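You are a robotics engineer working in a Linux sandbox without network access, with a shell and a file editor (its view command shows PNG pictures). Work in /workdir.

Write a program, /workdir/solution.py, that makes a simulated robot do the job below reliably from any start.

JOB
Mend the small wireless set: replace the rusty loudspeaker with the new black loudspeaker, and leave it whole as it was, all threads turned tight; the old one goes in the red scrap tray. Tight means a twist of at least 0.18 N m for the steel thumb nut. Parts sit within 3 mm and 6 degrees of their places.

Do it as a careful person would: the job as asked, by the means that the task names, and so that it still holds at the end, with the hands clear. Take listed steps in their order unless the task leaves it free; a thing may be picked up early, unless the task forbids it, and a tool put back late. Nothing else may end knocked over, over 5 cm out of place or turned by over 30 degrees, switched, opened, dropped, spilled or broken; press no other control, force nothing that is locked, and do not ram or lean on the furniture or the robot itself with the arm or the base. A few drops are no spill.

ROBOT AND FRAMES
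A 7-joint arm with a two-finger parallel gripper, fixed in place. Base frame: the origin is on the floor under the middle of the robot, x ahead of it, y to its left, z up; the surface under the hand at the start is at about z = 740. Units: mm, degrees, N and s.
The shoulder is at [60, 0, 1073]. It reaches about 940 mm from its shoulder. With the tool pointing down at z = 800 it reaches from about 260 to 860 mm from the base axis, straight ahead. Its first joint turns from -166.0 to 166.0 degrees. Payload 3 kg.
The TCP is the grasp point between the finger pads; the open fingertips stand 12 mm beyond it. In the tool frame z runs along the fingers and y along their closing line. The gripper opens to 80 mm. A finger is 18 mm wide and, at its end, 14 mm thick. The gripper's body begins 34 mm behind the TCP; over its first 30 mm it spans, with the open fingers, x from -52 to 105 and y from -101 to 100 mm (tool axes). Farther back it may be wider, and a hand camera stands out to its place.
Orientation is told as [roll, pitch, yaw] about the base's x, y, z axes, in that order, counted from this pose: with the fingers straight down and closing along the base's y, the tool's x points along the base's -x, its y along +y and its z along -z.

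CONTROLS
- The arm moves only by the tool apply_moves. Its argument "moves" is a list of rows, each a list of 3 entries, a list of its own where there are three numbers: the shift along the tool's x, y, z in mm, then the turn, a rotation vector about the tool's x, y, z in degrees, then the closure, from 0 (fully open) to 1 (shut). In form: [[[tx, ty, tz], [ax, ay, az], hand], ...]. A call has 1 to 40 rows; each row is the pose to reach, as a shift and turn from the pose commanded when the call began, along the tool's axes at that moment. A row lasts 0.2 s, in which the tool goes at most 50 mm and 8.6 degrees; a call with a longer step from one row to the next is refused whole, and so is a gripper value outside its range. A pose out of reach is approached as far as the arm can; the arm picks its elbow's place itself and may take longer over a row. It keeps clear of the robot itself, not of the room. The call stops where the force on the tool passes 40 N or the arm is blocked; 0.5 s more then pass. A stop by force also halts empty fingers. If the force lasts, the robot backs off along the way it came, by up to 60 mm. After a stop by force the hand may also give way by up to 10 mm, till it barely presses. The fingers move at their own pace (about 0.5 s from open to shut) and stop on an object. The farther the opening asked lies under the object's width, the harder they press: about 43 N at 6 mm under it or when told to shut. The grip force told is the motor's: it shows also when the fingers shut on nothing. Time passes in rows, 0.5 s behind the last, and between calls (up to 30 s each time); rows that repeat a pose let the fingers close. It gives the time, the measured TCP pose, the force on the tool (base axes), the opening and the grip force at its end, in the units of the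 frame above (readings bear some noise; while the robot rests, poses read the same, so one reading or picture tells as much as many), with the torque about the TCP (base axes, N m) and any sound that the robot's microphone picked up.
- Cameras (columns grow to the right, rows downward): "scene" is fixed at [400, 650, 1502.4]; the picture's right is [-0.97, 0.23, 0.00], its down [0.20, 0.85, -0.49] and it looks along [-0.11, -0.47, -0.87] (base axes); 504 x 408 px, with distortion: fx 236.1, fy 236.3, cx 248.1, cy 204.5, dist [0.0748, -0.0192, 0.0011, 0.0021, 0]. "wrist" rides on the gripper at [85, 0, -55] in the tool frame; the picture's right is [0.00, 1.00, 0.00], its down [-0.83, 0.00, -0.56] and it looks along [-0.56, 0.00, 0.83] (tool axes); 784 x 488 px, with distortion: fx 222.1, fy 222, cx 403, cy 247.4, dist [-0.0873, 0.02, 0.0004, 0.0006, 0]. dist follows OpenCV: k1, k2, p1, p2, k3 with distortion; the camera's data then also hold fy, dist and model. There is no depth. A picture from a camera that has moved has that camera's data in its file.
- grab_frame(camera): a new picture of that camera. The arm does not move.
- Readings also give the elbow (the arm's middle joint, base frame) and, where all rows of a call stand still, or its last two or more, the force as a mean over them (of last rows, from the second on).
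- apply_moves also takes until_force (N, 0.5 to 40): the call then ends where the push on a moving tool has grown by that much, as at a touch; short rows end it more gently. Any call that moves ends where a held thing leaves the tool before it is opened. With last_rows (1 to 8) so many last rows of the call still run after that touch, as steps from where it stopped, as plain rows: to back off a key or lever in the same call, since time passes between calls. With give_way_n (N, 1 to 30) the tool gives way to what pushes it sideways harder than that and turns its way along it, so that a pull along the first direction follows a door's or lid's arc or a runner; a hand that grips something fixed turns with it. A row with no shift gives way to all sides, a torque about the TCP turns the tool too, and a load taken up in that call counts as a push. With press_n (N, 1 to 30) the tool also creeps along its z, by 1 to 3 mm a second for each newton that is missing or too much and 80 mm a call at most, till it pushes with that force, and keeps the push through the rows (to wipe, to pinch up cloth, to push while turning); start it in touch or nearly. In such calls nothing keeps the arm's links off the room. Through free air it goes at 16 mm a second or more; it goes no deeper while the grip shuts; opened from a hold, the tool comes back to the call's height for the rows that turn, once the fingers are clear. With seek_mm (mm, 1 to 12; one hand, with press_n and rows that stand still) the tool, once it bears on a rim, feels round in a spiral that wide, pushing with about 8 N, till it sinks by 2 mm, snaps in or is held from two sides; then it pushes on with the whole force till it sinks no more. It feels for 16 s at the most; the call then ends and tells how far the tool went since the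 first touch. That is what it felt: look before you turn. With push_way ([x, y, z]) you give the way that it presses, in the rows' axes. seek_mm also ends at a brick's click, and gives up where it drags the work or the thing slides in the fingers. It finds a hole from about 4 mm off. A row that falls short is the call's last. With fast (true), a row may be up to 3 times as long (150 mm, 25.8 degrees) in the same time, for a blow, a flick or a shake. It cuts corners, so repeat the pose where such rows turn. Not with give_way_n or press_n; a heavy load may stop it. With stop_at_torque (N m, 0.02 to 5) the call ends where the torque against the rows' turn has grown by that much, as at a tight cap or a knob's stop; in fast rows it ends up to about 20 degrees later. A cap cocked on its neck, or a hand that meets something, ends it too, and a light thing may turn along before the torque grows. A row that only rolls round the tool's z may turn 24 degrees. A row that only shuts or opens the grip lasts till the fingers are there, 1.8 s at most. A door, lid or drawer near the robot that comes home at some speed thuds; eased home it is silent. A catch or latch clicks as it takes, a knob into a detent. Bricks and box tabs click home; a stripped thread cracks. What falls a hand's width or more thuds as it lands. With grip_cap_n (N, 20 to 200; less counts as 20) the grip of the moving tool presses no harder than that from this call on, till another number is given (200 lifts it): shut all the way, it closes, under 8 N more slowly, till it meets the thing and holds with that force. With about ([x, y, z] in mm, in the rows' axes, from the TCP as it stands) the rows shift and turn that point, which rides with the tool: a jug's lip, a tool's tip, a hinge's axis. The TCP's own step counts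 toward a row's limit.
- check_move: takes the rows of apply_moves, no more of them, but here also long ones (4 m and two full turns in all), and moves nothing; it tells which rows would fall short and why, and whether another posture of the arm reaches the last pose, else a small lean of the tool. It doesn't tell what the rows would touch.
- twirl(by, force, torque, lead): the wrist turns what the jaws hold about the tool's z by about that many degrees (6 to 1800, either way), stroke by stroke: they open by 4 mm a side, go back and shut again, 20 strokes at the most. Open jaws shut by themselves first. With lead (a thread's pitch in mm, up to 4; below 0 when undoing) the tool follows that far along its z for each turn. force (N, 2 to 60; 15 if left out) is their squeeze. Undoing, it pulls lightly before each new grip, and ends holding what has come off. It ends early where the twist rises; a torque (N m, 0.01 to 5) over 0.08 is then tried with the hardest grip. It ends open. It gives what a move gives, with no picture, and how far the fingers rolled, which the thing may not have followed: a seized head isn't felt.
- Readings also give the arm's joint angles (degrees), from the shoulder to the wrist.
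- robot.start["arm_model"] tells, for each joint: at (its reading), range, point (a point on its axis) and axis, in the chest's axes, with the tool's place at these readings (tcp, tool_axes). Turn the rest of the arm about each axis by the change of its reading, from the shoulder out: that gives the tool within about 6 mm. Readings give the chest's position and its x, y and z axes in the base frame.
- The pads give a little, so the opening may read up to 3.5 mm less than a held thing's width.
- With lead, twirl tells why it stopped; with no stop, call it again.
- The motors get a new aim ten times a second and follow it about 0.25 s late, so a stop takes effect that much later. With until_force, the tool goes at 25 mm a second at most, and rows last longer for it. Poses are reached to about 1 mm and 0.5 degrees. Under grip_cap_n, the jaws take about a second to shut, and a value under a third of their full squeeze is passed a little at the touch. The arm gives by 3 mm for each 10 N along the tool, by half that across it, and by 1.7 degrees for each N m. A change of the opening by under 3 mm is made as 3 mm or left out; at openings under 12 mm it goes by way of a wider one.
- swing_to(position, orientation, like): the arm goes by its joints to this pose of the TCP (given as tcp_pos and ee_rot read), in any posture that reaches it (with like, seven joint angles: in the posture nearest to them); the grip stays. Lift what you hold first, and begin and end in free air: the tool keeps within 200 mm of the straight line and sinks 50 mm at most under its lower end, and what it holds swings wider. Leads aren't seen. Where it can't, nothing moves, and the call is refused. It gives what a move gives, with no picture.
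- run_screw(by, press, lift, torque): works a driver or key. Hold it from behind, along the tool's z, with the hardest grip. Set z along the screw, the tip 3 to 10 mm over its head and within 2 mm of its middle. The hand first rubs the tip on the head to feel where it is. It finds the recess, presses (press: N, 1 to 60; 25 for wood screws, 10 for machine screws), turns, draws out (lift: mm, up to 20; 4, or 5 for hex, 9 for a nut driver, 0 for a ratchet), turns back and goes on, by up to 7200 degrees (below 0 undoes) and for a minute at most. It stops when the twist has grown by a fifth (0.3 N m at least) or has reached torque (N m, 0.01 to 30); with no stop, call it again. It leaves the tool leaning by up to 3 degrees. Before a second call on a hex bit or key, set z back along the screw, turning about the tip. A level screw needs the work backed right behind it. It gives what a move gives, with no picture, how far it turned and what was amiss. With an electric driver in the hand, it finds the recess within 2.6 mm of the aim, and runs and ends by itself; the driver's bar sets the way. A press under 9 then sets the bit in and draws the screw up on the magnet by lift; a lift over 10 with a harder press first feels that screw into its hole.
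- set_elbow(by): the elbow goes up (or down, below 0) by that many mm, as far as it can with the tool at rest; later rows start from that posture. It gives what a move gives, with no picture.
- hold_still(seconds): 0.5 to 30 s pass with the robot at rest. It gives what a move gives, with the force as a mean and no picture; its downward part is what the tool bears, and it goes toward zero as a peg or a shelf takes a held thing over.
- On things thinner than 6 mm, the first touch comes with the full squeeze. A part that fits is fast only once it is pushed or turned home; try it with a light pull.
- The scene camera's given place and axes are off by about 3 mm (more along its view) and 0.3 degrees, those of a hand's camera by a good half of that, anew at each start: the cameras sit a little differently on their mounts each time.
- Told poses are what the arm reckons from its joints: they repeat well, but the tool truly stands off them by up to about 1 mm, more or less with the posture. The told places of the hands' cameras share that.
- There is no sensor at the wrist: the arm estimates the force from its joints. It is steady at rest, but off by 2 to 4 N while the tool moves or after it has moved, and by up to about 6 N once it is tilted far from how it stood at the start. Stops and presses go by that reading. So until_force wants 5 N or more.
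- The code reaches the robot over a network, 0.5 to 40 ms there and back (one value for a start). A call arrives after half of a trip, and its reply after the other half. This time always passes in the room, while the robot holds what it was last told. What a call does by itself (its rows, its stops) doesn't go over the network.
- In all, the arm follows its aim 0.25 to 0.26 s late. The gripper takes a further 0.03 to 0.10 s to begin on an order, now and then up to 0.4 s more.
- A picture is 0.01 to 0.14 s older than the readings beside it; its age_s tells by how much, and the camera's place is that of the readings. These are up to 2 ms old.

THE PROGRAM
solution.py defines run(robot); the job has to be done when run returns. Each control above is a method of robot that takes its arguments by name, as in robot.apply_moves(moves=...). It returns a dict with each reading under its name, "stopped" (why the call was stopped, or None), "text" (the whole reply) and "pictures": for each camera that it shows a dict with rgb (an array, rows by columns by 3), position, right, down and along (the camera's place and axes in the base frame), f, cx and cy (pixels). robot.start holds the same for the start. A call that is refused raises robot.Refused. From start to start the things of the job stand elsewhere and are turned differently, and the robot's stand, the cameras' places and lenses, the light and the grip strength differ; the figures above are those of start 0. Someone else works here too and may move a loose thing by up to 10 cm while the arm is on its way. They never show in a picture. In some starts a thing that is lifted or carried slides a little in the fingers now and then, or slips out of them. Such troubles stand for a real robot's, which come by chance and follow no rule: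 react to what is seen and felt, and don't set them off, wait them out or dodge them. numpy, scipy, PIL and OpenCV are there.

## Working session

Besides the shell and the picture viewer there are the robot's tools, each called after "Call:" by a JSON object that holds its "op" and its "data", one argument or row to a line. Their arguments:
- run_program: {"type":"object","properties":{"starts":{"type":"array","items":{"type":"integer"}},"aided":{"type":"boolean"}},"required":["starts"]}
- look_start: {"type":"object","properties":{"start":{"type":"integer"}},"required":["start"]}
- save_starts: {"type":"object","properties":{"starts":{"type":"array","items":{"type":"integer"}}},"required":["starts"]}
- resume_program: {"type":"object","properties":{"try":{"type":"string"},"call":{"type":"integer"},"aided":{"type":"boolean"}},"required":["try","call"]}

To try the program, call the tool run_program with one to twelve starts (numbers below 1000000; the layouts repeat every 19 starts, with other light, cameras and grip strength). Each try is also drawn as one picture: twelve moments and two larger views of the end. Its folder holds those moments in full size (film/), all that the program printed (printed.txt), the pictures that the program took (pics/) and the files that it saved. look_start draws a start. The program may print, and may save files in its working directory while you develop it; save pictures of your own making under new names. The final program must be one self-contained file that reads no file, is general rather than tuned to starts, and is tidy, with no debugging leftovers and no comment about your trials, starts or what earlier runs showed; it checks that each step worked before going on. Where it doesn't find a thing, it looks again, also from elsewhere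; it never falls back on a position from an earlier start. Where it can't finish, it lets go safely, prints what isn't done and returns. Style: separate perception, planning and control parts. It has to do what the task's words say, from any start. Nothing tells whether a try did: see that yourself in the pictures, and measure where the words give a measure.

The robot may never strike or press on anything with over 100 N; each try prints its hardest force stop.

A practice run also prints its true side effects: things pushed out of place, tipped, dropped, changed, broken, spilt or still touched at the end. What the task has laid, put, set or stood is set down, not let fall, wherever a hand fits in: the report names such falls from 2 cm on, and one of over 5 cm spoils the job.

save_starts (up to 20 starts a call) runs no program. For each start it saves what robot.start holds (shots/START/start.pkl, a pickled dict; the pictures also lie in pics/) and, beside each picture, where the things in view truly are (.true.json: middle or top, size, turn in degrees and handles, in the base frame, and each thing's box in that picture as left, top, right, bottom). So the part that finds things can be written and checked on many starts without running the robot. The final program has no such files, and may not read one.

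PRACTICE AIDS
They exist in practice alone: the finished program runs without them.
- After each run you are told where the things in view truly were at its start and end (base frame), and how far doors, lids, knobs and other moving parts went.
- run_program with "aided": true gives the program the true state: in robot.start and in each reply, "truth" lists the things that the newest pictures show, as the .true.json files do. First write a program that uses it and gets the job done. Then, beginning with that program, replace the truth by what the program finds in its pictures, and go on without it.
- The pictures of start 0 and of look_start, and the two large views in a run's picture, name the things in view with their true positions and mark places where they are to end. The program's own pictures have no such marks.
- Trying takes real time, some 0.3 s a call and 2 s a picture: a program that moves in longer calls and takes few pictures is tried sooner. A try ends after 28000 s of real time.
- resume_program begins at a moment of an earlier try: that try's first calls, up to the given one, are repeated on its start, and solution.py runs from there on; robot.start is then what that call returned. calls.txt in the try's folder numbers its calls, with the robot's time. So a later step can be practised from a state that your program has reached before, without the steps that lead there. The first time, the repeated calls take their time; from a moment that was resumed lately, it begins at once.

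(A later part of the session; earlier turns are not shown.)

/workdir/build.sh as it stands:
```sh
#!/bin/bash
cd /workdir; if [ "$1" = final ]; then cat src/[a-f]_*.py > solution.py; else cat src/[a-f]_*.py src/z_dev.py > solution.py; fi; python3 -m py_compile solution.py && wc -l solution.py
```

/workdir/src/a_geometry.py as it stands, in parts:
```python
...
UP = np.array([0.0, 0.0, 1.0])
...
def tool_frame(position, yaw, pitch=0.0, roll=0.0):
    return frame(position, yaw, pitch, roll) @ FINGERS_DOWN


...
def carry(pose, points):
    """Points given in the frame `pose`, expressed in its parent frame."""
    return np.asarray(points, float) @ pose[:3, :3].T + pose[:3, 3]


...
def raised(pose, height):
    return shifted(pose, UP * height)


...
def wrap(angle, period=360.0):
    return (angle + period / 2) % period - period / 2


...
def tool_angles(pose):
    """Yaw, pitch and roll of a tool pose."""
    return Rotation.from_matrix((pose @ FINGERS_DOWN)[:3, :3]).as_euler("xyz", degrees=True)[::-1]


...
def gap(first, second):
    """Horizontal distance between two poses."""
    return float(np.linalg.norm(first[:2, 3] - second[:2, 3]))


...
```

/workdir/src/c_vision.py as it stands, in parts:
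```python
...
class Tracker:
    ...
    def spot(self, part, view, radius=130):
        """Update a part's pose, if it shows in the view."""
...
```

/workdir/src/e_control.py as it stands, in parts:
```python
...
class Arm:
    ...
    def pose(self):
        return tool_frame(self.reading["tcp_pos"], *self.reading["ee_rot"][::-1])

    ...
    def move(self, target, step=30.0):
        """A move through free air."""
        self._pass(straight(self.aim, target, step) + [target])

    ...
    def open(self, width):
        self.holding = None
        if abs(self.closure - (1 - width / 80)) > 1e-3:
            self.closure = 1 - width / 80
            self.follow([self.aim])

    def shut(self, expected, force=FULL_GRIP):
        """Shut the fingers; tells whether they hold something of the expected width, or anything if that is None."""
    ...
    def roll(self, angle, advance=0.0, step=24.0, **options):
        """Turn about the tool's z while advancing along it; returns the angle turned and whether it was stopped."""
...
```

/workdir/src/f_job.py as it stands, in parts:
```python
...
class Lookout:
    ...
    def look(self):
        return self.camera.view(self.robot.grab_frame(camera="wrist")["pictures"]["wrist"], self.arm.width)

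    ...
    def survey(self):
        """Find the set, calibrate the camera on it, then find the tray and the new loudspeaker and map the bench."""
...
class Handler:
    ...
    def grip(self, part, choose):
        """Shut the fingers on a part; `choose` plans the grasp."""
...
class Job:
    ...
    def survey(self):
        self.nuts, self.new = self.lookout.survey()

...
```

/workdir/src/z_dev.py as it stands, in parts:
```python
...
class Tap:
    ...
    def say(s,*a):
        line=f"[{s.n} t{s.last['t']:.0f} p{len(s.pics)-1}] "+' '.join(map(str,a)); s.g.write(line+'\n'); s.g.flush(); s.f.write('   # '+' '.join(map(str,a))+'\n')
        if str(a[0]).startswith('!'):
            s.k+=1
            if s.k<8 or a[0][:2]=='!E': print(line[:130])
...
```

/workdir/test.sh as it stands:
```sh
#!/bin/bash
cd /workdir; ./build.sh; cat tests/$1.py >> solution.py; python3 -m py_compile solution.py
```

Call:
{"op": "run_program", "data": {
  "starts": [27,65,24,101,46,5,104,122],
  "aided": true
}}

```text
start 27: the program ran to its end; ended at 493 s after 264 calls; force stops 0; side effects: none; picture: runs/036_start27/film.png
truly, at the start (base frame, mm): midget radio cabinet middle [547.0, 220.0, 798.0], turned -49.0 degrees; new black loudspeaker middle [338.0, 501.0, 764.0], turned 114.0 degrees; midget back cover middle [552.0, 225.0, 848.0], turned -49.0 degrees; steel thumb nut middle [505.0, 279.0, 848.0], turned -49.0 degrees; steel thumb nut middle [600.0, 171.0, 848.0], turned -49.0 degrees; red scrap tray top [470.0, 628.0, 744.0], turned 135.0 degrees
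truly, at the end (base frame, mm): midget radio cabinet middle [538.0, 223.0, 798.0], turned -50.0 degrees; new black loudspeaker middle [338.0, 501.0, 764.0], turned 114.0 degrees; midget back cover middle [544.0, 227.0, 848.0], turned -50.0 degrees; steel thumb nut middle [497.0, 282.0, 848.0], turned -159.0 degrees; steel thumb nut middle [590.0, 172.0, 848.0], turned -51.0 degrees; red scrap tray top [470.0, 628.0, 744.0], turned 135.0 degrees; silver valve screen middle [879.0, -9.0, 771.0], turned -45.0 degrees; silver valve screen middle [933.0, 45.0, 771.0], turned -45.0 degrees; radio leaflet middle [861.0, 515.0, 873.0], turned -42.0 degrees; cream tuning drum middle [918.0, -89.0, 758.0], turned -45.0 degrees
H19.0 0: -8 154 EVENT (turned 159 to -13) -8 -8 -8 -8 -110 EVENT (turned 23 to -110)
H22.0 1: 2 2 2 1 0 0 -1 0 0 1 -1 0 1 1
[264 t493 p37] !END cpu 26

start 65: the program ran to its end; ended at 225 s after 133 calls; force stops 0; side effects: none; picture: runs/036_start65/film.png
truly, at the start (base frame, mm): midget radio cabinet middle [547.0, 220.0, 798.0], turned -49.0 degrees; new black loudspeaker middle [338.0, 501.0, 764.0], turned 114.0 degrees; midget back cover middle [552.0, 225.0, 848.0], turned -49.0 degrees; steel thumb nut middle [505.0, 279.0, 848.0], turned -49.0 degrees; steel thumb nut middle [600.0, 171.0, 848.0], turned -49.0 degrees; red scrap tray top [470.0, 628.0, 744.0], turned 135.0 degrees
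truly, at the end (base frame, mm): midget radio cabinet middle [547.0, 219.0, 798.0], turned -49.0 degrees; new black loudspeaker middle [338.0, 501.0, 764.0], turned 114.0 degrees; midget back cover middle [553.0, 224.0, 848.0], turned -49.0 degrees; steel thumb nut middle [505.0, 278.0, 848.0], turned -151.0 degrees; steel thumb nut middle [600.0, 170.0, 848.0], turned -155.0 degrees; red scrap tray top [470.0, 628.0, 744.0], turned 135.0 degrees; silver valve screen middle [879.0, -9.0, 771.0], turned -45.0 degrees; silver valve screen middle [933.0, 45.0, 771.0], turned -45.0 degrees; radio leaflet middle [861.0, 515.0, 873.0], turned -42.0 degrees; cream tuning drum middle [918.0, -89.0, 758.0], turned -45.0 degrees; grey valve middle [963.0, -44.0, 783.0], turned -35.0 degrees
H19.0 0: -102 EVENT (turned 13 to -102)
H22.0 1: 3 3 3 2 2 -106 EVENT (turned 5 to -106)
[133 t225 p23] !END cpu 22

start 24: the program ran to its end; ended at 332 s after 156 calls; force stops 0; side effects: none; picture: runs/036_start24/film.png
truly, at the start (base frame, mm): midget radio cabinet middle [761.0, 230.0, 798.0], turned -69.0 degrees; new black loudspeaker middle [520.0, 330.0, 764.0], turned 130.0 degrees; midget back cover middle [768.0, 233.0, 848.0], turned -69.0 degrees; steel thumb nut middle [742.0, 300.0, 848.0], turned -69.0 degrees; steel thumb nut middle [794.0, 166.0, 848.0], turned -69.0 degrees; red scrap tray top [605.0, 527.0, 744.0], turned -119.0 degrees; red scrap tray middle [605.0, 527.0, 754.0], turned 61.0 degrees
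truly, at the end (base frame, mm): midget radio cabinet middle [765.0, 226.0, 798.0], turned -67.0 degrees; new black loudspeaker middle [520.0, 330.0, 764.0], turned 130.0 degrees; midget back cover middle [772.0, 229.0, 848.0], turned -67.0 degrees; steel thumb nut middle [744.0, 295.0, 848.0], turned -154.0 degrees; steel thumb nut middle [800.0, 162.0, 848.0], turned -77.0 degrees; red scrap tray top [605.0, 527.0, 744.0], turned -119.0 degrees; silver valve screen middle [1056.0, -45.0, 771.0], turned -45.0 degrees; silver valve screen middle [1109.0, 9.0, 771.0], turned -45.0 degrees; radio leaflet middle [1007.0, 482.0, 873.0], turned -37.0 degrees; grey valve middle [1140.0, -79.0, 783.0], turned -35.0 degrees; red scrap tray middle [605.0, 527.0, 754.0], turned 61.0 degrees
H19.0 0: -87 EVENT (turned 11 to -87)
H22.0 0: -2 -8 -8 -9 -9 -9 -8 -9 -8 -9 -9 -9 -9 -10
[156 t332 p30] !END cpu 24

start 101: the program ran to its end; ended at 463 s after 251 calls; force stops 0; side effects: none; picture: runs/036_start101/film.png
truly, at the start (base frame, mm): midget radio cabinet middle [767.0, 210.0, 798.0], turned -68.0 degrees; new black loudspeaker middle [491.0, 286.0, 764.0], turned -113.0 degrees; midget back cover middle [773.0, 213.0, 848.0], turned -68.0 degrees; steel thumb nut middle [746.0, 280.0, 848.0], turned -68.0 degrees; steel thumb nut middle [800.0, 146.0, 848.0], turned -68.0 degrees; red scrap tray top [540.0, 557.0, 744.0], turned 135.0 degrees
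truly, at the end (base frame, mm): midget radio cabinet middle [756.0, 215.0, 798.0], turned -66.0 degrees; new black loudspeaker middle [491.0, 286.0, 764.0], turned -113.0 degrees; midget back cover middle [763.0, 218.0, 848.0], turned -66.0 degrees; steel thumb nut middle [733.0, 283.0, 848.0], turned -68.0 degrees; steel thumb nut middle [793.0, 152.0, 848.0], turned -143.0 degrees; red scrap tray top [540.0, 557.0, 744.0], turned 135.0 degrees; silver valve screen middle [1003.0, -26.0, 771.0], turned -45.0 degrees; silver valve screen middle [950.0, -80.0, 771.0], turned -45.0 degrees; radio leaflet middle [932.0, 458.0, 873.0], turned -45.0 degrees; glass valve middle [1079.0, -69.0, 792.0], turned -60.0 degrees; grey valve middle [1034.0, -115.0, 783.0], turned -35.0 degrees; valve stand middle [1057.0, -138.0, 748.0], turned -45.0 degrees
H19.0 0: 0 0 -1 -1 -1 -1 -1 -2 -1 -2 -2 -2 -3 -2
H22.0 0: 0 -12 -12 -11 -10 -77 EVENT (turned 5 to -77)
[251 t464 p35] !END cpu 26

start 46: the program ran to its end; ended at 496 s after 263 calls; force stops 0; side effects: none; picture: runs/036_start46/film.png
truly, at the start (base frame, mm): midget radio cabinet middle [547.0, 220.0, 798.0], turned -49.0 degrees; new black loudspeaker middle [338.0, 501.0, 764.0], turned 114.0 degrees; midget back cover middle [552.0, 225.0, 848.0], turned -49.0 degrees; steel thumb nut middle [505.0, 279.0, 848.0], turned -49.0 degrees; steel thumb nut middle [600.0, 171.0, 848.0], turned -49.0 degrees; red scrap tray top [470.0, 628.0, 744.0], turned 135.0 degrees
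truly, at the end (base frame, mm): midget radio cabinet middle [546.0, 221.0, 798.0], turned -49.0 degrees; new black loudspeaker middle [338.0, 501.0, 764.0], turned 114.0 degrees; midget back cover middle [551.0, 225.0, 848.0], turned -49.0 degrees; steel thumb nut middle [504.0, 279.0, 848.0], turned -129.0 degrees; steel thumb nut middle [599.0, 171.0, 848.0], turned -50.0 degrees; red scrap tray top [470.0, 628.0, 744.0], turned 135.0 degrees; silver valve screen middle [879.0, -9.0, 771.0], turned -45.0 degrees; silver valve screen middle [933.0, 45.0, 771.0], turned -45.0 degrees; radio leaflet middle [861.0, 515.0, 873.0], turned -42.0 degrees; cream tuning drum middle [918.0, -89.0, 758.0], turned -45.0 degrees; grey valve middle [963.0, -44.0, 783.0], turned -35.0 degrees
H19.0 0: -7 -7 -7 -7 -7 -7 -8 -80 EVENT (turned 22 to -80)
H22.0 1: 2 -1 -1 0 -1 -1 0 -1 -1 -1 -1 0 -1 -1
[263 t496 p37] !END cpu 27

start 5: the program ran to its end; ended at 417 s after 233 calls; force stops 0; side effects: none; picture: runs/036_start5/film.png
truly, at the start (base frame, mm): midget radio cabinet middle [761.0, 230.0, 798.0], turned -69.0 degrees; new black loudspeaker middle [520.0, 330.0, 764.0], turned 130.0 degrees; midget back cover middle [768.0, 233.0, 848.0], turned -69.0 degrees; steel thumb nut middle [742.0, 300.0, 848.0], turned -69.0 degrees; steel thumb nut middle [794.0, 166.0, 848.0], turned -69.0 degrees; red scrap tray top [605.0, 527.0, 744.0], turned -119.0 degrees
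truly, at the end (base frame, mm): midget radio cabinet middle [762.0, 230.0, 798.0], turned -69.0 degrees; new black loudspeaker middle [520.0, 330.0, 764.0], turned 130.0 degrees; midget back cover middle [769.0, 233.0, 848.0], turned -69.0 degrees; steel thumb nut middle [743.0, 300.0, 848.0], turned -69.0 degrees; steel thumb nut middle [794.0, 165.0, 848.0], turned -152.0 degrees; red scrap tray top [605.0, 527.0, 744.0], turned -119.0 degrees; silver valve screen middle [1056.0, -45.0, 771.0], turned -45.0 degrees; silver valve screen middle [1109.0, 9.0, 771.0], turned -45.0 degrees; radio leaflet middle [1007.0, 482.0, 873.0], turned -37.0 degrees; red scrap tray middle [605.0, 527.0, 754.0], turned 61.0 degrees; cream tuning drum middle [1095.0, -124.0, 758.0], turned -45.0 degrees; grey valve middle [1140.0, -79.0, 783.0], turned -35.0 degrees
H19.0 0: 2 2 2 2 2 2 2 2 2 2 2 2 2 2
H22.0 0: -7 -7 -83 EVENT (turned 1 to -83)
[233 t417 p32] !END cpu 25

start 104: the program ran to its end; ended at 384 s after 221 calls; force stops 0; side effects: none; picture: runs/036_start104/film.png
truly, at the start (base frame, mm): midget radio cabinet middle [725.0, 257.0, 798.0], turned -47.0 degrees; new black loudspeaker middle [308.0, 403.0, 764.0], turned -165.0 degrees; midget back cover middle [730.0, 262.0, 848.0], turned -47.0 degrees; steel thumb nut middle [682.0, 315.0, 848.0], turned -47.0 degrees; steel thumb nut middle [779.0, 210.0, 848.0], turned -47.0 degrees; red scrap tray top [505.0, 593.0, 744.0], turned 135.0 degrees
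truly, at the end (base frame, mm): midget radio cabinet middle [730.0, 253.0, 798.0], turned -46.0 degrees; new black loudspeaker middle [308.0, 403.0, 764.0], turned -165.0 degrees; midget back cover middle [735.0, 258.0, 848.0], turned -46.0 degrees; steel thumb nut middle [685.0, 310.0, 848.0], turned -136.0 degrees; steel thumb nut middle [785.0, 207.0, 848.0], turned -47.0 degrees; red scrap tray top [505.0, 593.0, 744.0], turned 135.0 degrees; radio leaflet middle [890.0, 446.0, 873.0], turned -53.0 degrees; silver valve screen middle [968.0, 9.0, 771.0], turned -45.0 degrees; silver valve screen middle [914.0, -45.0, 771.0], turned -45.0 degrees; glass valve middle [1044.0, -34.0, 792.0], turned -60.0 degrees; grey valve middle [998.0, -79.0, 783.0], turned -35.0 degrees; cream tuning drum middle [953.0, -124.0, 758.0], turned -45.0 degrees; valve stand middle [1022.0, -103.0, 748.0], turned -45.0 degrees
H19.0 0: -91 EVENT (turned 6 to -91)
H22.0 0: 1 1 1 1 1 1 1 2 1 0 1 0 0 0
[221 t384 p30] !END cpu 25

start 122: the program ran to its end; ended at 296 s after 157 calls; force stops 0; side effects: none; picture: runs/036_start122/film.png
truly, at the start (base frame, mm): midget radio cabinet middle [547.0, 220.0, 798.0], turned -49.0 degrees; new black loudspeaker middle [338.0, 501.0, 764.0], turned 114.0 degrees; midget back cover middle [552.0, 225.0, 848.0], turned -49.0 degrees; steel thumb nut middle [505.0, 279.0, 848.0], turned -49.0 degrees; steel thumb nut middle [600.0, 171.0, 848.0], turned -49.0 degrees; red scrap tray top [470.0, 628.0, 744.0], turned 135.0 degrees
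truly, at the end (base frame, mm): midget radio cabinet middle [551.0, 218.0, 798.0], turned -48.0 degrees; new black loudspeaker middle [338.0, 501.0, 764.0], turned 114.0 degrees; midget back cover middle [557.0, 223.0, 848.0], turned -48.0 degrees; steel thumb nut middle [509.0, 276.0, 848.0], turned -144.0 degrees; steel thumb nut middle [604.0, 169.0, 848.0], turned -142.0 degrees; red scrap tray top [470.0, 628.0, 744.0], turned 135.0 degrees; silver valve screen middle [879.0, -9.0, 771.0], turned -45.0 degrees; silver valve screen middle [933.0, 45.0, 771.0], turned -45.0 degrees; radio leaflet middle [861.0, 515.0, 873.0], turned -42.0 degrees; cream tuning drum middle [918.0, -89.0, 758.0], turned -45.0 degrees; grey valve middle [963.0, -44.0, 783.0], turned -35.0 degrees
H19.0 0: -8 -7 -7 -7 -96 EVENT (turned 8 to -96)
H22.0 0: 4 2 2 2 2 -94 EVENT (turned 2 to -94)
[157 t296 p27] !END cpu 23
```

```bash
cd /workdir && cat > tests/cyc5.py <<'EOF'

def main(job,tap):
    job.survey(); arm=job.arm; h=job.handler; rng=np.random.default_rng()
    for idx,nut in enumerate(job.nuts):
        h.grip(nut,job.planner.grasp_on_seat)
        H=14.5 if idx==0 else 22.0
        yaw0=tool_angles(arm.aim)[0]
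        def state():
            arm.open(38); v=job.lookout.look(); T=[t for t in tap.truth if 'thumb nut' in t['name'] and 'goal' not in t['name']]; C=[t for t in tap.truth if 'radio cabinet' in t['name']]
            s=int(wrap(min(T,key=lambda t:np.linalg.norm(nut.pose[:2,3]-t['centre'][:2]))['yaw']-C[0]['yaw'])); job.tracker.spot(nut,v); tap.say('angle',s)
            return s if s>-170 else s+360
        def centre(j7):
            arm.aim=arm.pose; arm.roll(j7-arm.reading['joint angles'][6]); arm.move(tool_frame(carry(nut.pose,UP*H),tool_angles(arm.aim)[0])); arm.shut(25)
        state(); centre(-45); out=f'H{H}:'; t0=arm.reading['t']; n=0
        while arm.reading['t']<t0+520:
            st=None
            for j in range(2):
                rows=[[[0,0,a/360],[0,0,a],1.0] for _ in range(6) for a in (-24,-48,-24,0,14,14)]
                rep=tap.apply_moves(moves=rows+[[[0,0,0],[0,0,0],1.0]]); arm.reading=rep; n+=6
                if rep['stopped']: st=rep['stopped']; break
            s=state()
            if st or s<-40 or s>60:
                out+=f' |n{n} EVENT {s} {str(st)[:75] if st else ""}'; n=0
                k=0
                while s<-25 and k<14:
                    m='SMF'[k%3] if k<3 else 'S'; k+=1; c=job.scene.cabinet.pose
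                    centre(95)
                    arm.roll(*{'S':(-60,0,1.5),'M':(-240,0,6),'F':(-240,0,24)}[m])
                    s2=state(); out+=f' {m}{s2-s}'+(f'/{gap(c,job.scene.cabinet.pose):.1f}' if k<4 else ''); s=s2
                if s<-25: break
            if s>12:
                centre(-150); arm.roll(230,0.3,step=12,stop_at_torque=0.28); state()
            centre(-45)
        print(out,f'|n{n}'); arm.open(44); arm.aim=arm.pose; arm.move(raised(arm.aim,60))
EOF
./test.sh cyc5
```

```text
2238 solution.py
```

Call:
{"op": "run_program", "data": {
  "starts": [27,65,24,101,46,104],
  "aided": true
}}

```text
start 27: the program ran to its end; ended at 66 s after 42 calls; force stops 0; side effects: mr nut0 is still touched; picture: runs/037_start27/film.png
truly, at the start (base frame, mm): midget radio cabinet middle [547.0, 220.0, 798.0], turned -49.0 degrees; new black loudspeaker middle [338.0, 501.0, 764.0], turned 114.0 degrees; midget back cover middle [552.0, 225.0, 848.0], turned -49.0 degrees; steel thumb nut middle [505.0, 279.0, 848.0], turned -49.0 degrees; steel thumb nut middle [600.0, 171.0, 848.0], turned -49.0 degrees; red scrap tray top [470.0, 628.0, 744.0], turned 135.0 degrees
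truly, at the end (base frame, mm): midget radio cabinet middle [546.0, 221.0, 798.0], turned -49.0 degrees; new black loudspeaker middle [338.0, 501.0, 764.0], turned 114.0 degrees; midget back cover middle [552.0, 225.0, 848.0], turned -49.0 degrees; steel thumb nut middle [504.0, 279.0, 848.0], turned -49.0 degrees; steel thumb nut middle [599.0, 171.0, 848.0], turned -49.0 degrees; red scrap tray top [470.0, 628.0, 744.0], turned 135.0 degrees; red scrap tray middle [470.0, 628.0, 754.0], turned -45.0 degrees; radio leaflet middle [861.0, 515.0, 873.0], turned -42.0 degrees
[41 t66 p11] !EXCEPTION
in main
    rep=tap.apply_moves(moves=rows+[[[0,0,0],[0,0,0],1.0]]); arm.reading=rep; n+=6
  File "solution.py", line 2171, in call
    rep=getattr(s.r,name)(**kw); s.n+=1; s.last={**s.last,**rep}; rep0=rep; rep=s.last; s.truth=rep.get('truth',[])
           ~~~~~~~~~~~~^^
Refused: row 7 steps farther than a row can; nothing moved

[41 t66 p11] !END cpu 22

start 65: the program ran to its end; ended at 65 s after 42 calls; force stops 0; side effects: mr nut0 is still touched; picture: runs/037_start65/film.png
truly, at the start (base frame, mm): midget radio cabinet middle [547.0, 220.0, 798.0], turned -49.0 degrees; new black loudspeaker middle [338.0, 501.0, 764.0], turned 114.0 degrees; midget back cover middle [552.0, 225.0, 848.0], turned -49.0 degrees; steel thumb nut middle [505.0, 279.0, 848.0], turned -49.0 degrees; steel thumb nut middle [600.0, 171.0, 848.0], turned -49.0 degrees; red scrap tray top [470.0, 628.0, 744.0], turned 135.0 degrees
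truly, at the end (base frame, mm): midget radio cabinet middle [548.0, 220.0, 798.0], turned -49.0 degrees; new black loudspeaker middle [338.0, 501.0, 764.0], turned 114.0 degrees; midget back cover middle [553.0, 225.0, 848.0], turned -49.0 degrees; steel thumb nut middle [506.0, 280.0, 848.0], turned -49.0 degrees; steel thumb nut middle [600.0, 171.0, 848.0], turned -49.0 degrees; red scrap tray top [470.0, 628.0, 744.0], turned 135.0 degrees; red scrap tray middle [470.0, 628.0, 754.0], turned -45.0 degrees; radio leaflet middle [861.0, 515.0, 873.0], turned -42.0 degrees
[41 t64 p11] !EXCEPTION
in main
    rep=tap.apply_moves(moves=rows+[[[0,0,0],[0,0,0],1.0]]); arm.reading=rep; n+=6
  File "solution.py", line 2171, in call
    rep=getattr(s.r,name)(**kw); s.n+=1; s.last={**s.last,**rep}; rep0=rep; rep=s.last; s.truth=rep.get('truth',[])
           ~~~~~~~~~~~~^^
Refused: row 7 steps farther than a row can; nothing moved

[41 t64 p11] !END cpu 21

start 24: the program ran to its end; ended at 66 s after 42 calls; force stops 0; side effects: mr nut0 is still touched; picture: runs/037_start24/film.png
truly, at the start (base frame, mm): midget radio cabinet middle [761.0, 230.0, 798.0], turned -69.0 degrees; new black loudspeaker middle [520.0, 330.0, 764.0], turned 130.0 degrees; midget back cover middle [768.0, 233.0, 848.0], turned -69.0 degrees; steel thumb nut middle [742.0, 300.0, 848.0], turned -69.0 degrees; steel thumb nut middle [794.0, 166.0, 848.0], turned -69.0 degrees; red scrap tray top [605.0, 527.0, 744.0], turned -119.0 degrees; red scrap tray middle [605.0, 527.0, 754.0], turned 61.0 degrees
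truly, at the end (base frame, mm): midget radio cabinet middle [762.0, 230.0, 798.0], turned -69.0 degrees; new black loudspeaker middle [520.0, 330.0, 764.0], turned 130.0 degrees; midget back cover middle [768.0, 233.0, 848.0], turned -69.0 degrees; steel thumb nut middle [743.0, 300.0, 848.0], turned -69.0 degrees; steel thumb nut middle [794.0, 165.0, 848.0], turned -69.0 degrees; red scrap tray top [605.0, 527.0, 744.0], turned -119.0 degrees; red scrap tray middle [605.0, 527.0, 754.0], turned 61.0 degrees; radio leaflet middle [1007.0, 482.0, 873.0], turned -37.0 degrees
[41 t66 p11] !EXCEPTION
in main
    rep=tap.apply_moves(moves=rows+[[[0,0,0],[0,0,0],1.0]]); arm.reading=rep; n+=6
  File "solution.py", line 2171, in call
    rep=getattr(s.r,name)(**kw); s.n+=1; s.last={**s.last,**rep}; rep0=rep; rep=s.last; s.truth=rep.get('truth',[])
           ~~~~~~~~~~~~^^
Refused: row 7 steps farther than a row can; nothing moved

[41 t66 p11] !END cpu 21

start 101: the program ran to its end; ended at 67 s after 42 calls; force stops 0; side effects: mr nut0 is still touched; picture: runs/037_start101/film.png
truly, at the start (base frame, mm): midget radio cabinet middle [767.0, 210.0, 798.0], turned -68.0 degrees; new black loudspeaker middle [491.0, 286.0, 764.0], turned -113.0 degrees; midget back cover middle [773.0, 213.0, 848.0], turned -68.0 degrees; steel thumb nut middle [746.0, 280.0, 848.0], turned -68.0 degrees; steel thumb nut middle [800.0, 146.0, 848.0], turned -68.0 degrees; red scrap tray top [540.0, 557.0, 744.0], turned 135.0 degrees
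truly, at the end (base frame, mm): midget radio cabinet middle [766.0, 210.0, 798.0], turned -68.0 degrees; new black loudspeaker middle [491.0, 286.0, 764.0], turned -113.0 degrees; midget back cover middle [773.0, 213.0, 848.0], turned -68.0 degrees; steel thumb nut middle [746.0, 280.0, 848.0], turned -68.0 degrees; steel thumb nut middle [800.0, 146.0, 848.0], turned -68.0 degrees; red scrap tray top [540.0, 557.0, 744.0], turned 135.0 degrees; radio leaflet middle [932.0, 458.0, 873.0], turned -45.0 degrees; red scrap tray middle [540.0, 557.0, 754.0], turned -45.0 degrees; silver valve screen middle [1003.0, -26.0, 771.0], turned -45.0 degrees; silver valve screen middle [950.0, -80.0, 771.0], turned -45.0 degrees
[41 t66 p11] !EXCEPTION
in main
    rep=tap.apply_moves(moves=rows+[[[0,0,0],[0,0,0],1.0]]); arm.reading=rep; n+=6
  File "solution.py", line 2171, in call
    rep=getattr(s.r,name)(**kw); s.n+=1; s.last={**s.last,**rep}; rep0=rep; rep=s.last; s.truth=rep.get('truth',[])
           ~~~~~~~~~~~~^^
Refused: row 7 steps farther than a row can; nothing moved

[41 t66 p11] !END cpu 22

start 46: the program ran to its end; ended at 67 s after 42 calls; force stops 0; side effects: mr nut0 is still touched; picture: runs/037_start46/film.png
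truly, at the start (base frame, mm): midget radio cabinet middle [547.0, 220.0, 798.0], turned -49.0 degrees; new black loudspeaker middle [338.0, 501.0, 764.0], turned 114.0 degrees; midget back cover middle [552.0, 225.0, 848.0], turned -49.0 degrees; steel thumb nut middle [505.0, 279.0, 848.0], turned -49.0 degrees; steel thumb nut middle [600.0, 171.0, 848.0], turned -49.0 degrees; red scrap tray top [470.0, 628.0, 744.0], turned 135.0 degrees
truly, at the end (base frame, mm): midget radio cabinet middle [547.0, 220.0, 798.0], turned -49.0 degrees; new black loudspeaker middle [338.0, 501.0, 764.0], turned 114.0 degrees; midget back cover middle [552.0, 225.0, 848.0], turned -49.0 degrees; steel thumb nut middle [505.0, 279.0, 848.0], turned -49.0 degrees; steel thumb nut middle [600.0, 171.0, 848.0], turned -49.0 degrees; red scrap tray top [470.0, 628.0, 744.0], turned 135.0 degrees; red scrap tray middle [470.0, 628.0, 754.0], turned -45.0 degrees; radio leaflet middle [861.0, 515.0, 873.0], turned -42.0 degrees
[41 t67 p11] !EXCEPTION
in main
    rep=tap.apply_moves(moves=rows+[[[0,0,0],[0,0,0],1.0]]); arm.reading=rep; n+=6
  File "solution.py", line 2171, in call
    rep=getattr(s.r,name)(**kw); s.n+=1; s.last={**s.last,**rep}; rep0=rep; rep=s.last; s.truth=rep.get('truth',[])
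           ~~~~~~~~~~~~^^
Refused: row 7 steps farther than a row can; nothing moved

[41 t67 p11] !END cpu 21

start 104: the program ran to its end; ended at 66 s after 42 calls; force stops 0; side effects: mr nut0 is still touched; picture: runs/037_start104/film.png
truly, at the start (base frame, mm): midget radio cabinet middle [725.0, 257.0, 798.0], turned -47.0 degrees; new black loudspeaker middle [308.0, 403.0, 764.0], turned -165.0 degrees; midget back cover middle [730.0, 262.0, 848.0], turned -47.0 degrees; steel thumb nut middle [682.0, 315.0, 848.0], turned -47.0 degrees; steel thumb nut middle [779.0, 210.0, 848.0], turned -47.0 degrees; red scrap tray top [505.0, 593.0, 744.0], turned 135.0 degrees
truly, at the end (base frame, mm): midget radio cabinet middle [725.0, 257.0, 798.0], turned -47.0 degrees; new black loudspeaker middle [308.0, 403.0, 764.0], turned -165.0 degrees; midget back cover middle [731.0, 262.0, 848.0], turned -47.0 degrees; steel thumb nut middle [682.0, 315.0, 848.0], turned -47.0 degrees; steel thumb nut middle [779.0, 209.0, 848.0], turned -47.0 degrees; red scrap tray top [505.0, 593.0, 744.0], turned 135.0 degrees; radio leaflet middle [890.0, 446.0, 873.0], turned -53.0 degrees; red scrap tray middle [505.0, 593.0, 754.0], turned -45.0 degrees
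[41 t66 p11] !EXCEPTION
in main
    rep=tap.apply_moves(moves=rows+[[[0,0,0],[0,0,0],1.0]]); arm.reading=rep; n+=6
  File "solution.py", line 2171, in call
    rep=getattr(s.r,name)(**kw); s.n+=1; s.last={**s.last,**rep}; rep0=rep; rep=s.last; s.truth=rep.get('truth',[])
           ~~~~~~~~~~~~^^
Refused: row 7 steps farther than a row can; nothing moved

[41 t66 p11] !END cpu 21
```

```bash
cd /workdir && sed -i 's/for a in (-24,-48,-24,0,14,14)/for a in (-10,-33,-33,-10,13,13)/' tests/cyc5.py && ./test.sh cyc5
```

```text
2238 solution.py
```

Call:
{"op": "run_program", "data": {
  "starts": [27,65,24,101,46,104],
  "aided": true
}}

```text
start 27: the program ran to its end; ended at 862 s after 378 calls; force stops 0; side effects: none; picture: runs/038_start27/film.png
truly, at the start (base frame, mm): midget radio cabinet middle [547.0, 220.0, 798.0], turned -49.0 degrees; new black loudspeaker middle [338.0, 501.0, 764.0], turned 114.0 degrees; midget back cover middle [552.0, 225.0, 848.0], turned -49.0 degrees; steel thumb nut middle [505.0, 279.0, 848.0], turned -49.0 degrees; steel thumb nut middle [600.0, 171.0, 848.0], turned -49.0 degrees; red scrap tray top [470.0, 628.0, 744.0], turned 135.0 degrees
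truly, at the end (base frame, mm): midget radio cabinet middle [522.0, 218.0, 798.0], turned -50.0 degrees; new black loudspeaker middle [338.0, 501.0, 764.0], turned 114.0 degrees; midget back cover middle [528.0, 223.0, 848.0], turned -49.0 degrees; steel thumb nut middle [481.0, 278.0, 848.0], turned -98.0 degrees; steel thumb nut middle [575.0, 168.0, 849.0], turned -121.0 degrees; red scrap tray top [470.0, 628.0, 744.0], turned 135.0 degrees; silver valve screen middle [879.0, -9.0, 771.0], turned -45.0 degrees; silver valve screen middle [933.0, 45.0, 771.0], turned -45.0 degrees
H14.5: |n36 EVENT -77  S2/0.7 M3/0.4 F1/0.1 S2 S1 S3 S2 S2 S2 S1 S3 S2 S2 S2 |n0
H22.0: |n60 EVENT 183  |n12 EVENT 155  |n120 EVENT 178  |n24 EVENT -165  S61/0.6 M238/0.9 |n12 EVENT -91  S60/0.6 M-119/0.9 F240/0.4 |n12 EVENT -142  S60/0.4 M241/0.9 |n0
[378 t862 p64] !END cpu 39

start 65: the program ran to its end; ended at 803 s after 343 calls; force stops 0; side effects: none; picture: runs/038_start65/film.png
truly, at the start (base frame, mm): midget radio cabinet middle [547.0, 220.0, 798.0], turned -49.0 degrees; new black loudspeaker middle [338.0, 501.0, 764.0], turned 114.0 degrees; midget back cover middle [552.0, 225.0, 848.0], turned -49.0 degrees; steel thumb nut middle [505.0, 279.0, 848.0], turned -49.0 degrees; steel thumb nut middle [600.0, 171.0, 848.0], turned -49.0 degrees; red scrap tray top [470.0, 628.0, 744.0], turned 135.0 degrees
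truly, at the end (base frame, mm): midget radio cabinet middle [551.0, 216.0, 798.0], turned -47.0 degrees; new black loudspeaker middle [338.0, 501.0, 764.0], turned 114.0 degrees; midget back cover middle [556.0, 221.0, 848.0], turned -48.0 degrees; steel thumb nut middle [507.0, 274.0, 848.0], turned -134.0 degrees; steel thumb nut middle [605.0, 168.0, 849.0], turned -65.0 degrees; red scrap tray top [470.0, 628.0, 744.0], turned 135.0 degrees; silver valve screen middle [879.0, -9.0, 771.0], turned -45.0 degrees; silver valve screen middle [933.0, 45.0, 771.0], turned -45.0 degrees; cream tuning drum middle [918.0, -89.0, 758.0], turned -45.0 degrees; radio leaflet middle [861.0, 515.0, 873.0], turned -42.0 degrees; grey valve middle [963.0, -44.0, 783.0], turned -35.0 degrees
H14.5: |n12 EVENT -112  S1/0.7 M3/0.6 F0/0.9 S2 S2 S2 S1 S2 S2 S2 S1 S2 S2 S2 |n0
H22.0: |n36 EVENT 142  |n12 EVENT 186  |n24 EVENT -139  S60/0.8 M240/1.0 |n12 EVENT -67  S58/0.6 |n192
[343 t803 p58] !END cpu 38

start 24: the program ran to its end; ended at 834 s after 351 calls; force stops 0; side effects: none; picture: runs/038_start24/film.png
truly, at the start (base frame, mm): midget radio cabinet middle [761.0, 230.0, 798.0], turned -69.0 degrees; new black loudspeaker middle [520.0, 330.0, 764.0], turned 130.0 degrees; midget back cover middle [768.0, 233.0, 848.0], turned -69.0 degrees; steel thumb nut middle [742.0, 300.0, 848.0], turned -69.0 degrees; steel thumb nut middle [794.0, 166.0, 848.0], turned -69.0 degrees; red scrap tray top [605.0, 527.0, 744.0], turned -119.0 degrees; red scrap tray middle [605.0, 527.0, 754.0], turned 61.0 degrees
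truly, at the end (base frame, mm): midget radio cabinet middle [765.0, 226.0, 798.0], turned -65.0 degrees; new black loudspeaker middle [520.0, 330.0, 764.0], turned 130.0 degrees; midget back cover middle [772.0, 229.0, 848.0], turned -65.0 degrees; steel thumb nut middle [741.0, 294.0, 848.0], turned -110.0 degrees; steel thumb nut middle [802.0, 164.0, 849.0], turned -74.0 degrees; red scrap tray top [605.0, 527.0, 744.0], turned -119.0 degrees; silver valve screen middle [1056.0, -45.0, 771.0], turned -45.0 degrees; silver valve screen middle [1109.0, 9.0, 771.0], turned -45.0 degrees; radio leaflet middle [1007.0, 482.0, 873.0], turned -37.0 degrees; red scrap tray middle [605.0, 527.0, 754.0], turned 61.0 degrees
H14.5: |n30 EVENT -76 stopped in row 7: the held thing left the tool; the commanded pose is now t S2/0.9 M3/0.5 F1/0.1 S2 S1 S3 S3 S2 S3 S2 S1 S3 S3 S1 |n0
H22.0: |n36 EVENT -146  S59/0.7 M240/0.9 |n12 EVENT -76  S59/0.6 |n240
[351 t834 p59] !END cpu 38

start 101: the program ran to its end; ended at 873 s after 385 calls; force stops 0; side effects: none; picture: runs/038_start101/film.png
truly, at the start (base frame, mm): midget radio cabinet middle [767.0, 210.0, 798.0], turned -68.0 degrees; new black loudspeaker middle [491.0, 286.0, 764.0], turned -113.0 degrees; midget back cover middle [773.0, 213.0, 848.0], turned -68.0 degrees; steel thumb nut middle [746.0, 280.0, 848.0], turned -68.0 degrees; steel thumb nut middle [800.0, 146.0, 848.0], turned -68.0 degrees; red scrap tray top [540.0, 557.0, 744.0], turned 135.0 degrees
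truly, at the end (base frame, mm): midget radio cabinet middle [742.0, 210.0, 798.0], turned -70.0 degrees; new black loudspeaker middle [491.0, 286.0, 764.0], turned -113.0 degrees; midget back cover middle [749.0, 213.0, 848.0], turned -70.0 degrees; steel thumb nut middle [724.0, 281.0, 848.0], turned -108.0 degrees; steel thumb nut middle [774.0, 145.0, 848.0], turned -146.0 degrees; red scrap tray top [540.0, 557.0, 744.0], turned 135.0 degrees; silver valve screen middle [950.0, -80.0, 771.0], turned -45.0 degrees; silver valve screen middle [1003.0, -26.0, 771.0], turned -45.0 degrees; radio leaflet middle [932.0, 458.0, 873.0], turned -45.0 degrees; grey valve middle [1034.0, -115.0, 783.0], turned -35.0 degrees; glass valve middle [1079.0, -69.0, 792.0], turned -60.0 degrees; valve stand middle [1057.0, -138.0, 748.0], turned -45.0 degrees
H14.5: |n60 EVENT -75  S2/0.5 M4/0.5 F1/0.4 S3 S3 S2 S2 S3 S3 S2 S3 S3 S3 S3 |n0
H22.0: |n156 EVENT 173  |n36 EVENT -108  S3/1.1 M2/1.2 F1/0.2 S2 S2 S4 S2 S2 S2 S2 S3 S2 S3 S2 |n0
[385 t873 p66] !END cpu 40

start 46: the program ran to its end; ended at 729 s after 330 calls; force stops 0; side effects: none; picture: runs/038_start46/film.png
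truly, at the start (base frame, mm): midget radio cabinet middle [547.0, 220.0, 798.0], turned -49.0 degrees; new black loudspeaker middle [338.0, 501.0, 764.0], turned 114.0 degrees; midget back cover middle [552.0, 225.0, 848.0], turned -49.0 degrees; steel thumb nut middle [505.0, 279.0, 848.0], turned -49.0 degrees; steel thumb nut middle [600.0, 171.0, 848.0], turned -49.0 degrees; red scrap tray top [470.0, 628.0, 744.0], turned 135.0 degrees
truly, at the end (base frame, mm): midget radio cabinet middle [550.0, 226.0, 798.0], turned -49.0 degrees; new black loudspeaker middle [338.0, 501.0, 764.0], turned 114.0 degrees; midget back cover middle [556.0, 231.0, 848.0], turned -49.0 degrees; steel thumb nut middle [509.0, 285.0, 848.0], turned -96.0 degrees; steel thumb nut middle [603.0, 177.0, 848.0], turned -104.0 degrees; red scrap tray top [470.0, 628.0, 744.0], turned 135.0 degrees; silver valve screen middle [879.0, -9.0, 771.0], turned -45.0 degrees; silver valve screen middle [933.0, 45.0, 771.0], turned -45.0 degrees; radio leaflet middle [861.0, 515.0, 873.0], turned -42.0 degrees; cream tuning drum middle [918.0, -89.0, 758.0], turned -45.0 degrees; grey valve middle [963.0, -44.0, 783.0], turned -35.0 degrees
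H14.5: |n36 EVENT 174  |n96 EVENT -75  S2/1.1 M2/0.9 F1/0.1 S2 S2 S2 S2 S2 S2 S3 S2 S1 S3 S2 |n0
H22.0: |n36 EVENT -82  S2/1.0 M2/0.6 F1/1.2 S2 S2 S2 S2 S2 S2 S2 S2 S3 S1 S2 |n0
[330 t729 p58] !END cpu 38

start 104: the program ran to its end; ended at 468 s after 234 calls; force stops 0; side effects: none; picture: runs/038_start104/film.png
truly, at the start (base frame, mm): midget radio cabinet middle [725.0, 257.0, 798.0], turned -47.0 degrees; new black loudspeaker middle [308.0, 403.0, 764.0], turned -165.0 degrees; midget back cover middle [730.0, 262.0, 848.0], turned -47.0 degrees; steel thumb nut middle [682.0, 315.0, 848.0], turned -47.0 degrees; steel thumb nut middle [779.0, 210.0, 848.0], turned -47.0 degrees; red scrap tray top [505.0, 593.0, 744.0], turned 135.0 degrees
truly, at the end (base frame, mm): midget radio cabinet middle [726.0, 256.0, 798.0], turned -46.0 degrees; new black loudspeaker middle [308.0, 403.0, 764.0], turned -165.0 degrees; midget back cover middle [732.0, 261.0, 848.0], turned -46.0 degrees; steel thumb nut middle [682.0, 313.0, 848.0], turned -117.0 degrees; steel thumb nut middle [781.0, 209.0, 848.0], turned -97.0 degrees; red scrap tray top [505.0, 593.0, 744.0], turned 135.0 degrees; radio leaflet middle [890.0, 446.0, 873.0], turned -53.0 degrees; silver valve screen middle [968.0, 9.0, 771.0], turned -45.0 degrees; silver valve screen middle [914.0, -45.0, 771.0], turned -45.0 degrees; glass valve middle [1044.0, -34.0, 792.0], turned -60.0 degrees; cream tuning drum middle [953.0, -124.0, 758.0], turned -45.0 degrees; valve stand middle [1022.0, -103.0, 748.0], turned -45.0 degrees; black valve middle [1090.0, -81.0, 789.0], turned -5.0 degrees
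H14.5: |n12 EVENT -97  S2/1.4 M2/1.4 F1/0.1 S2 S2 S2 S2 S1 S2 S2 S2 S2 S2 S2 |n0
H22.0: |n12 EVENT -77  S1/0.3 M3/1.3 F0/0.1 S1 S3 S2 S2 S2 S2 S2 S2 S2 S2 S2 |n0
[234 t468 p44] !END cpu 32
```

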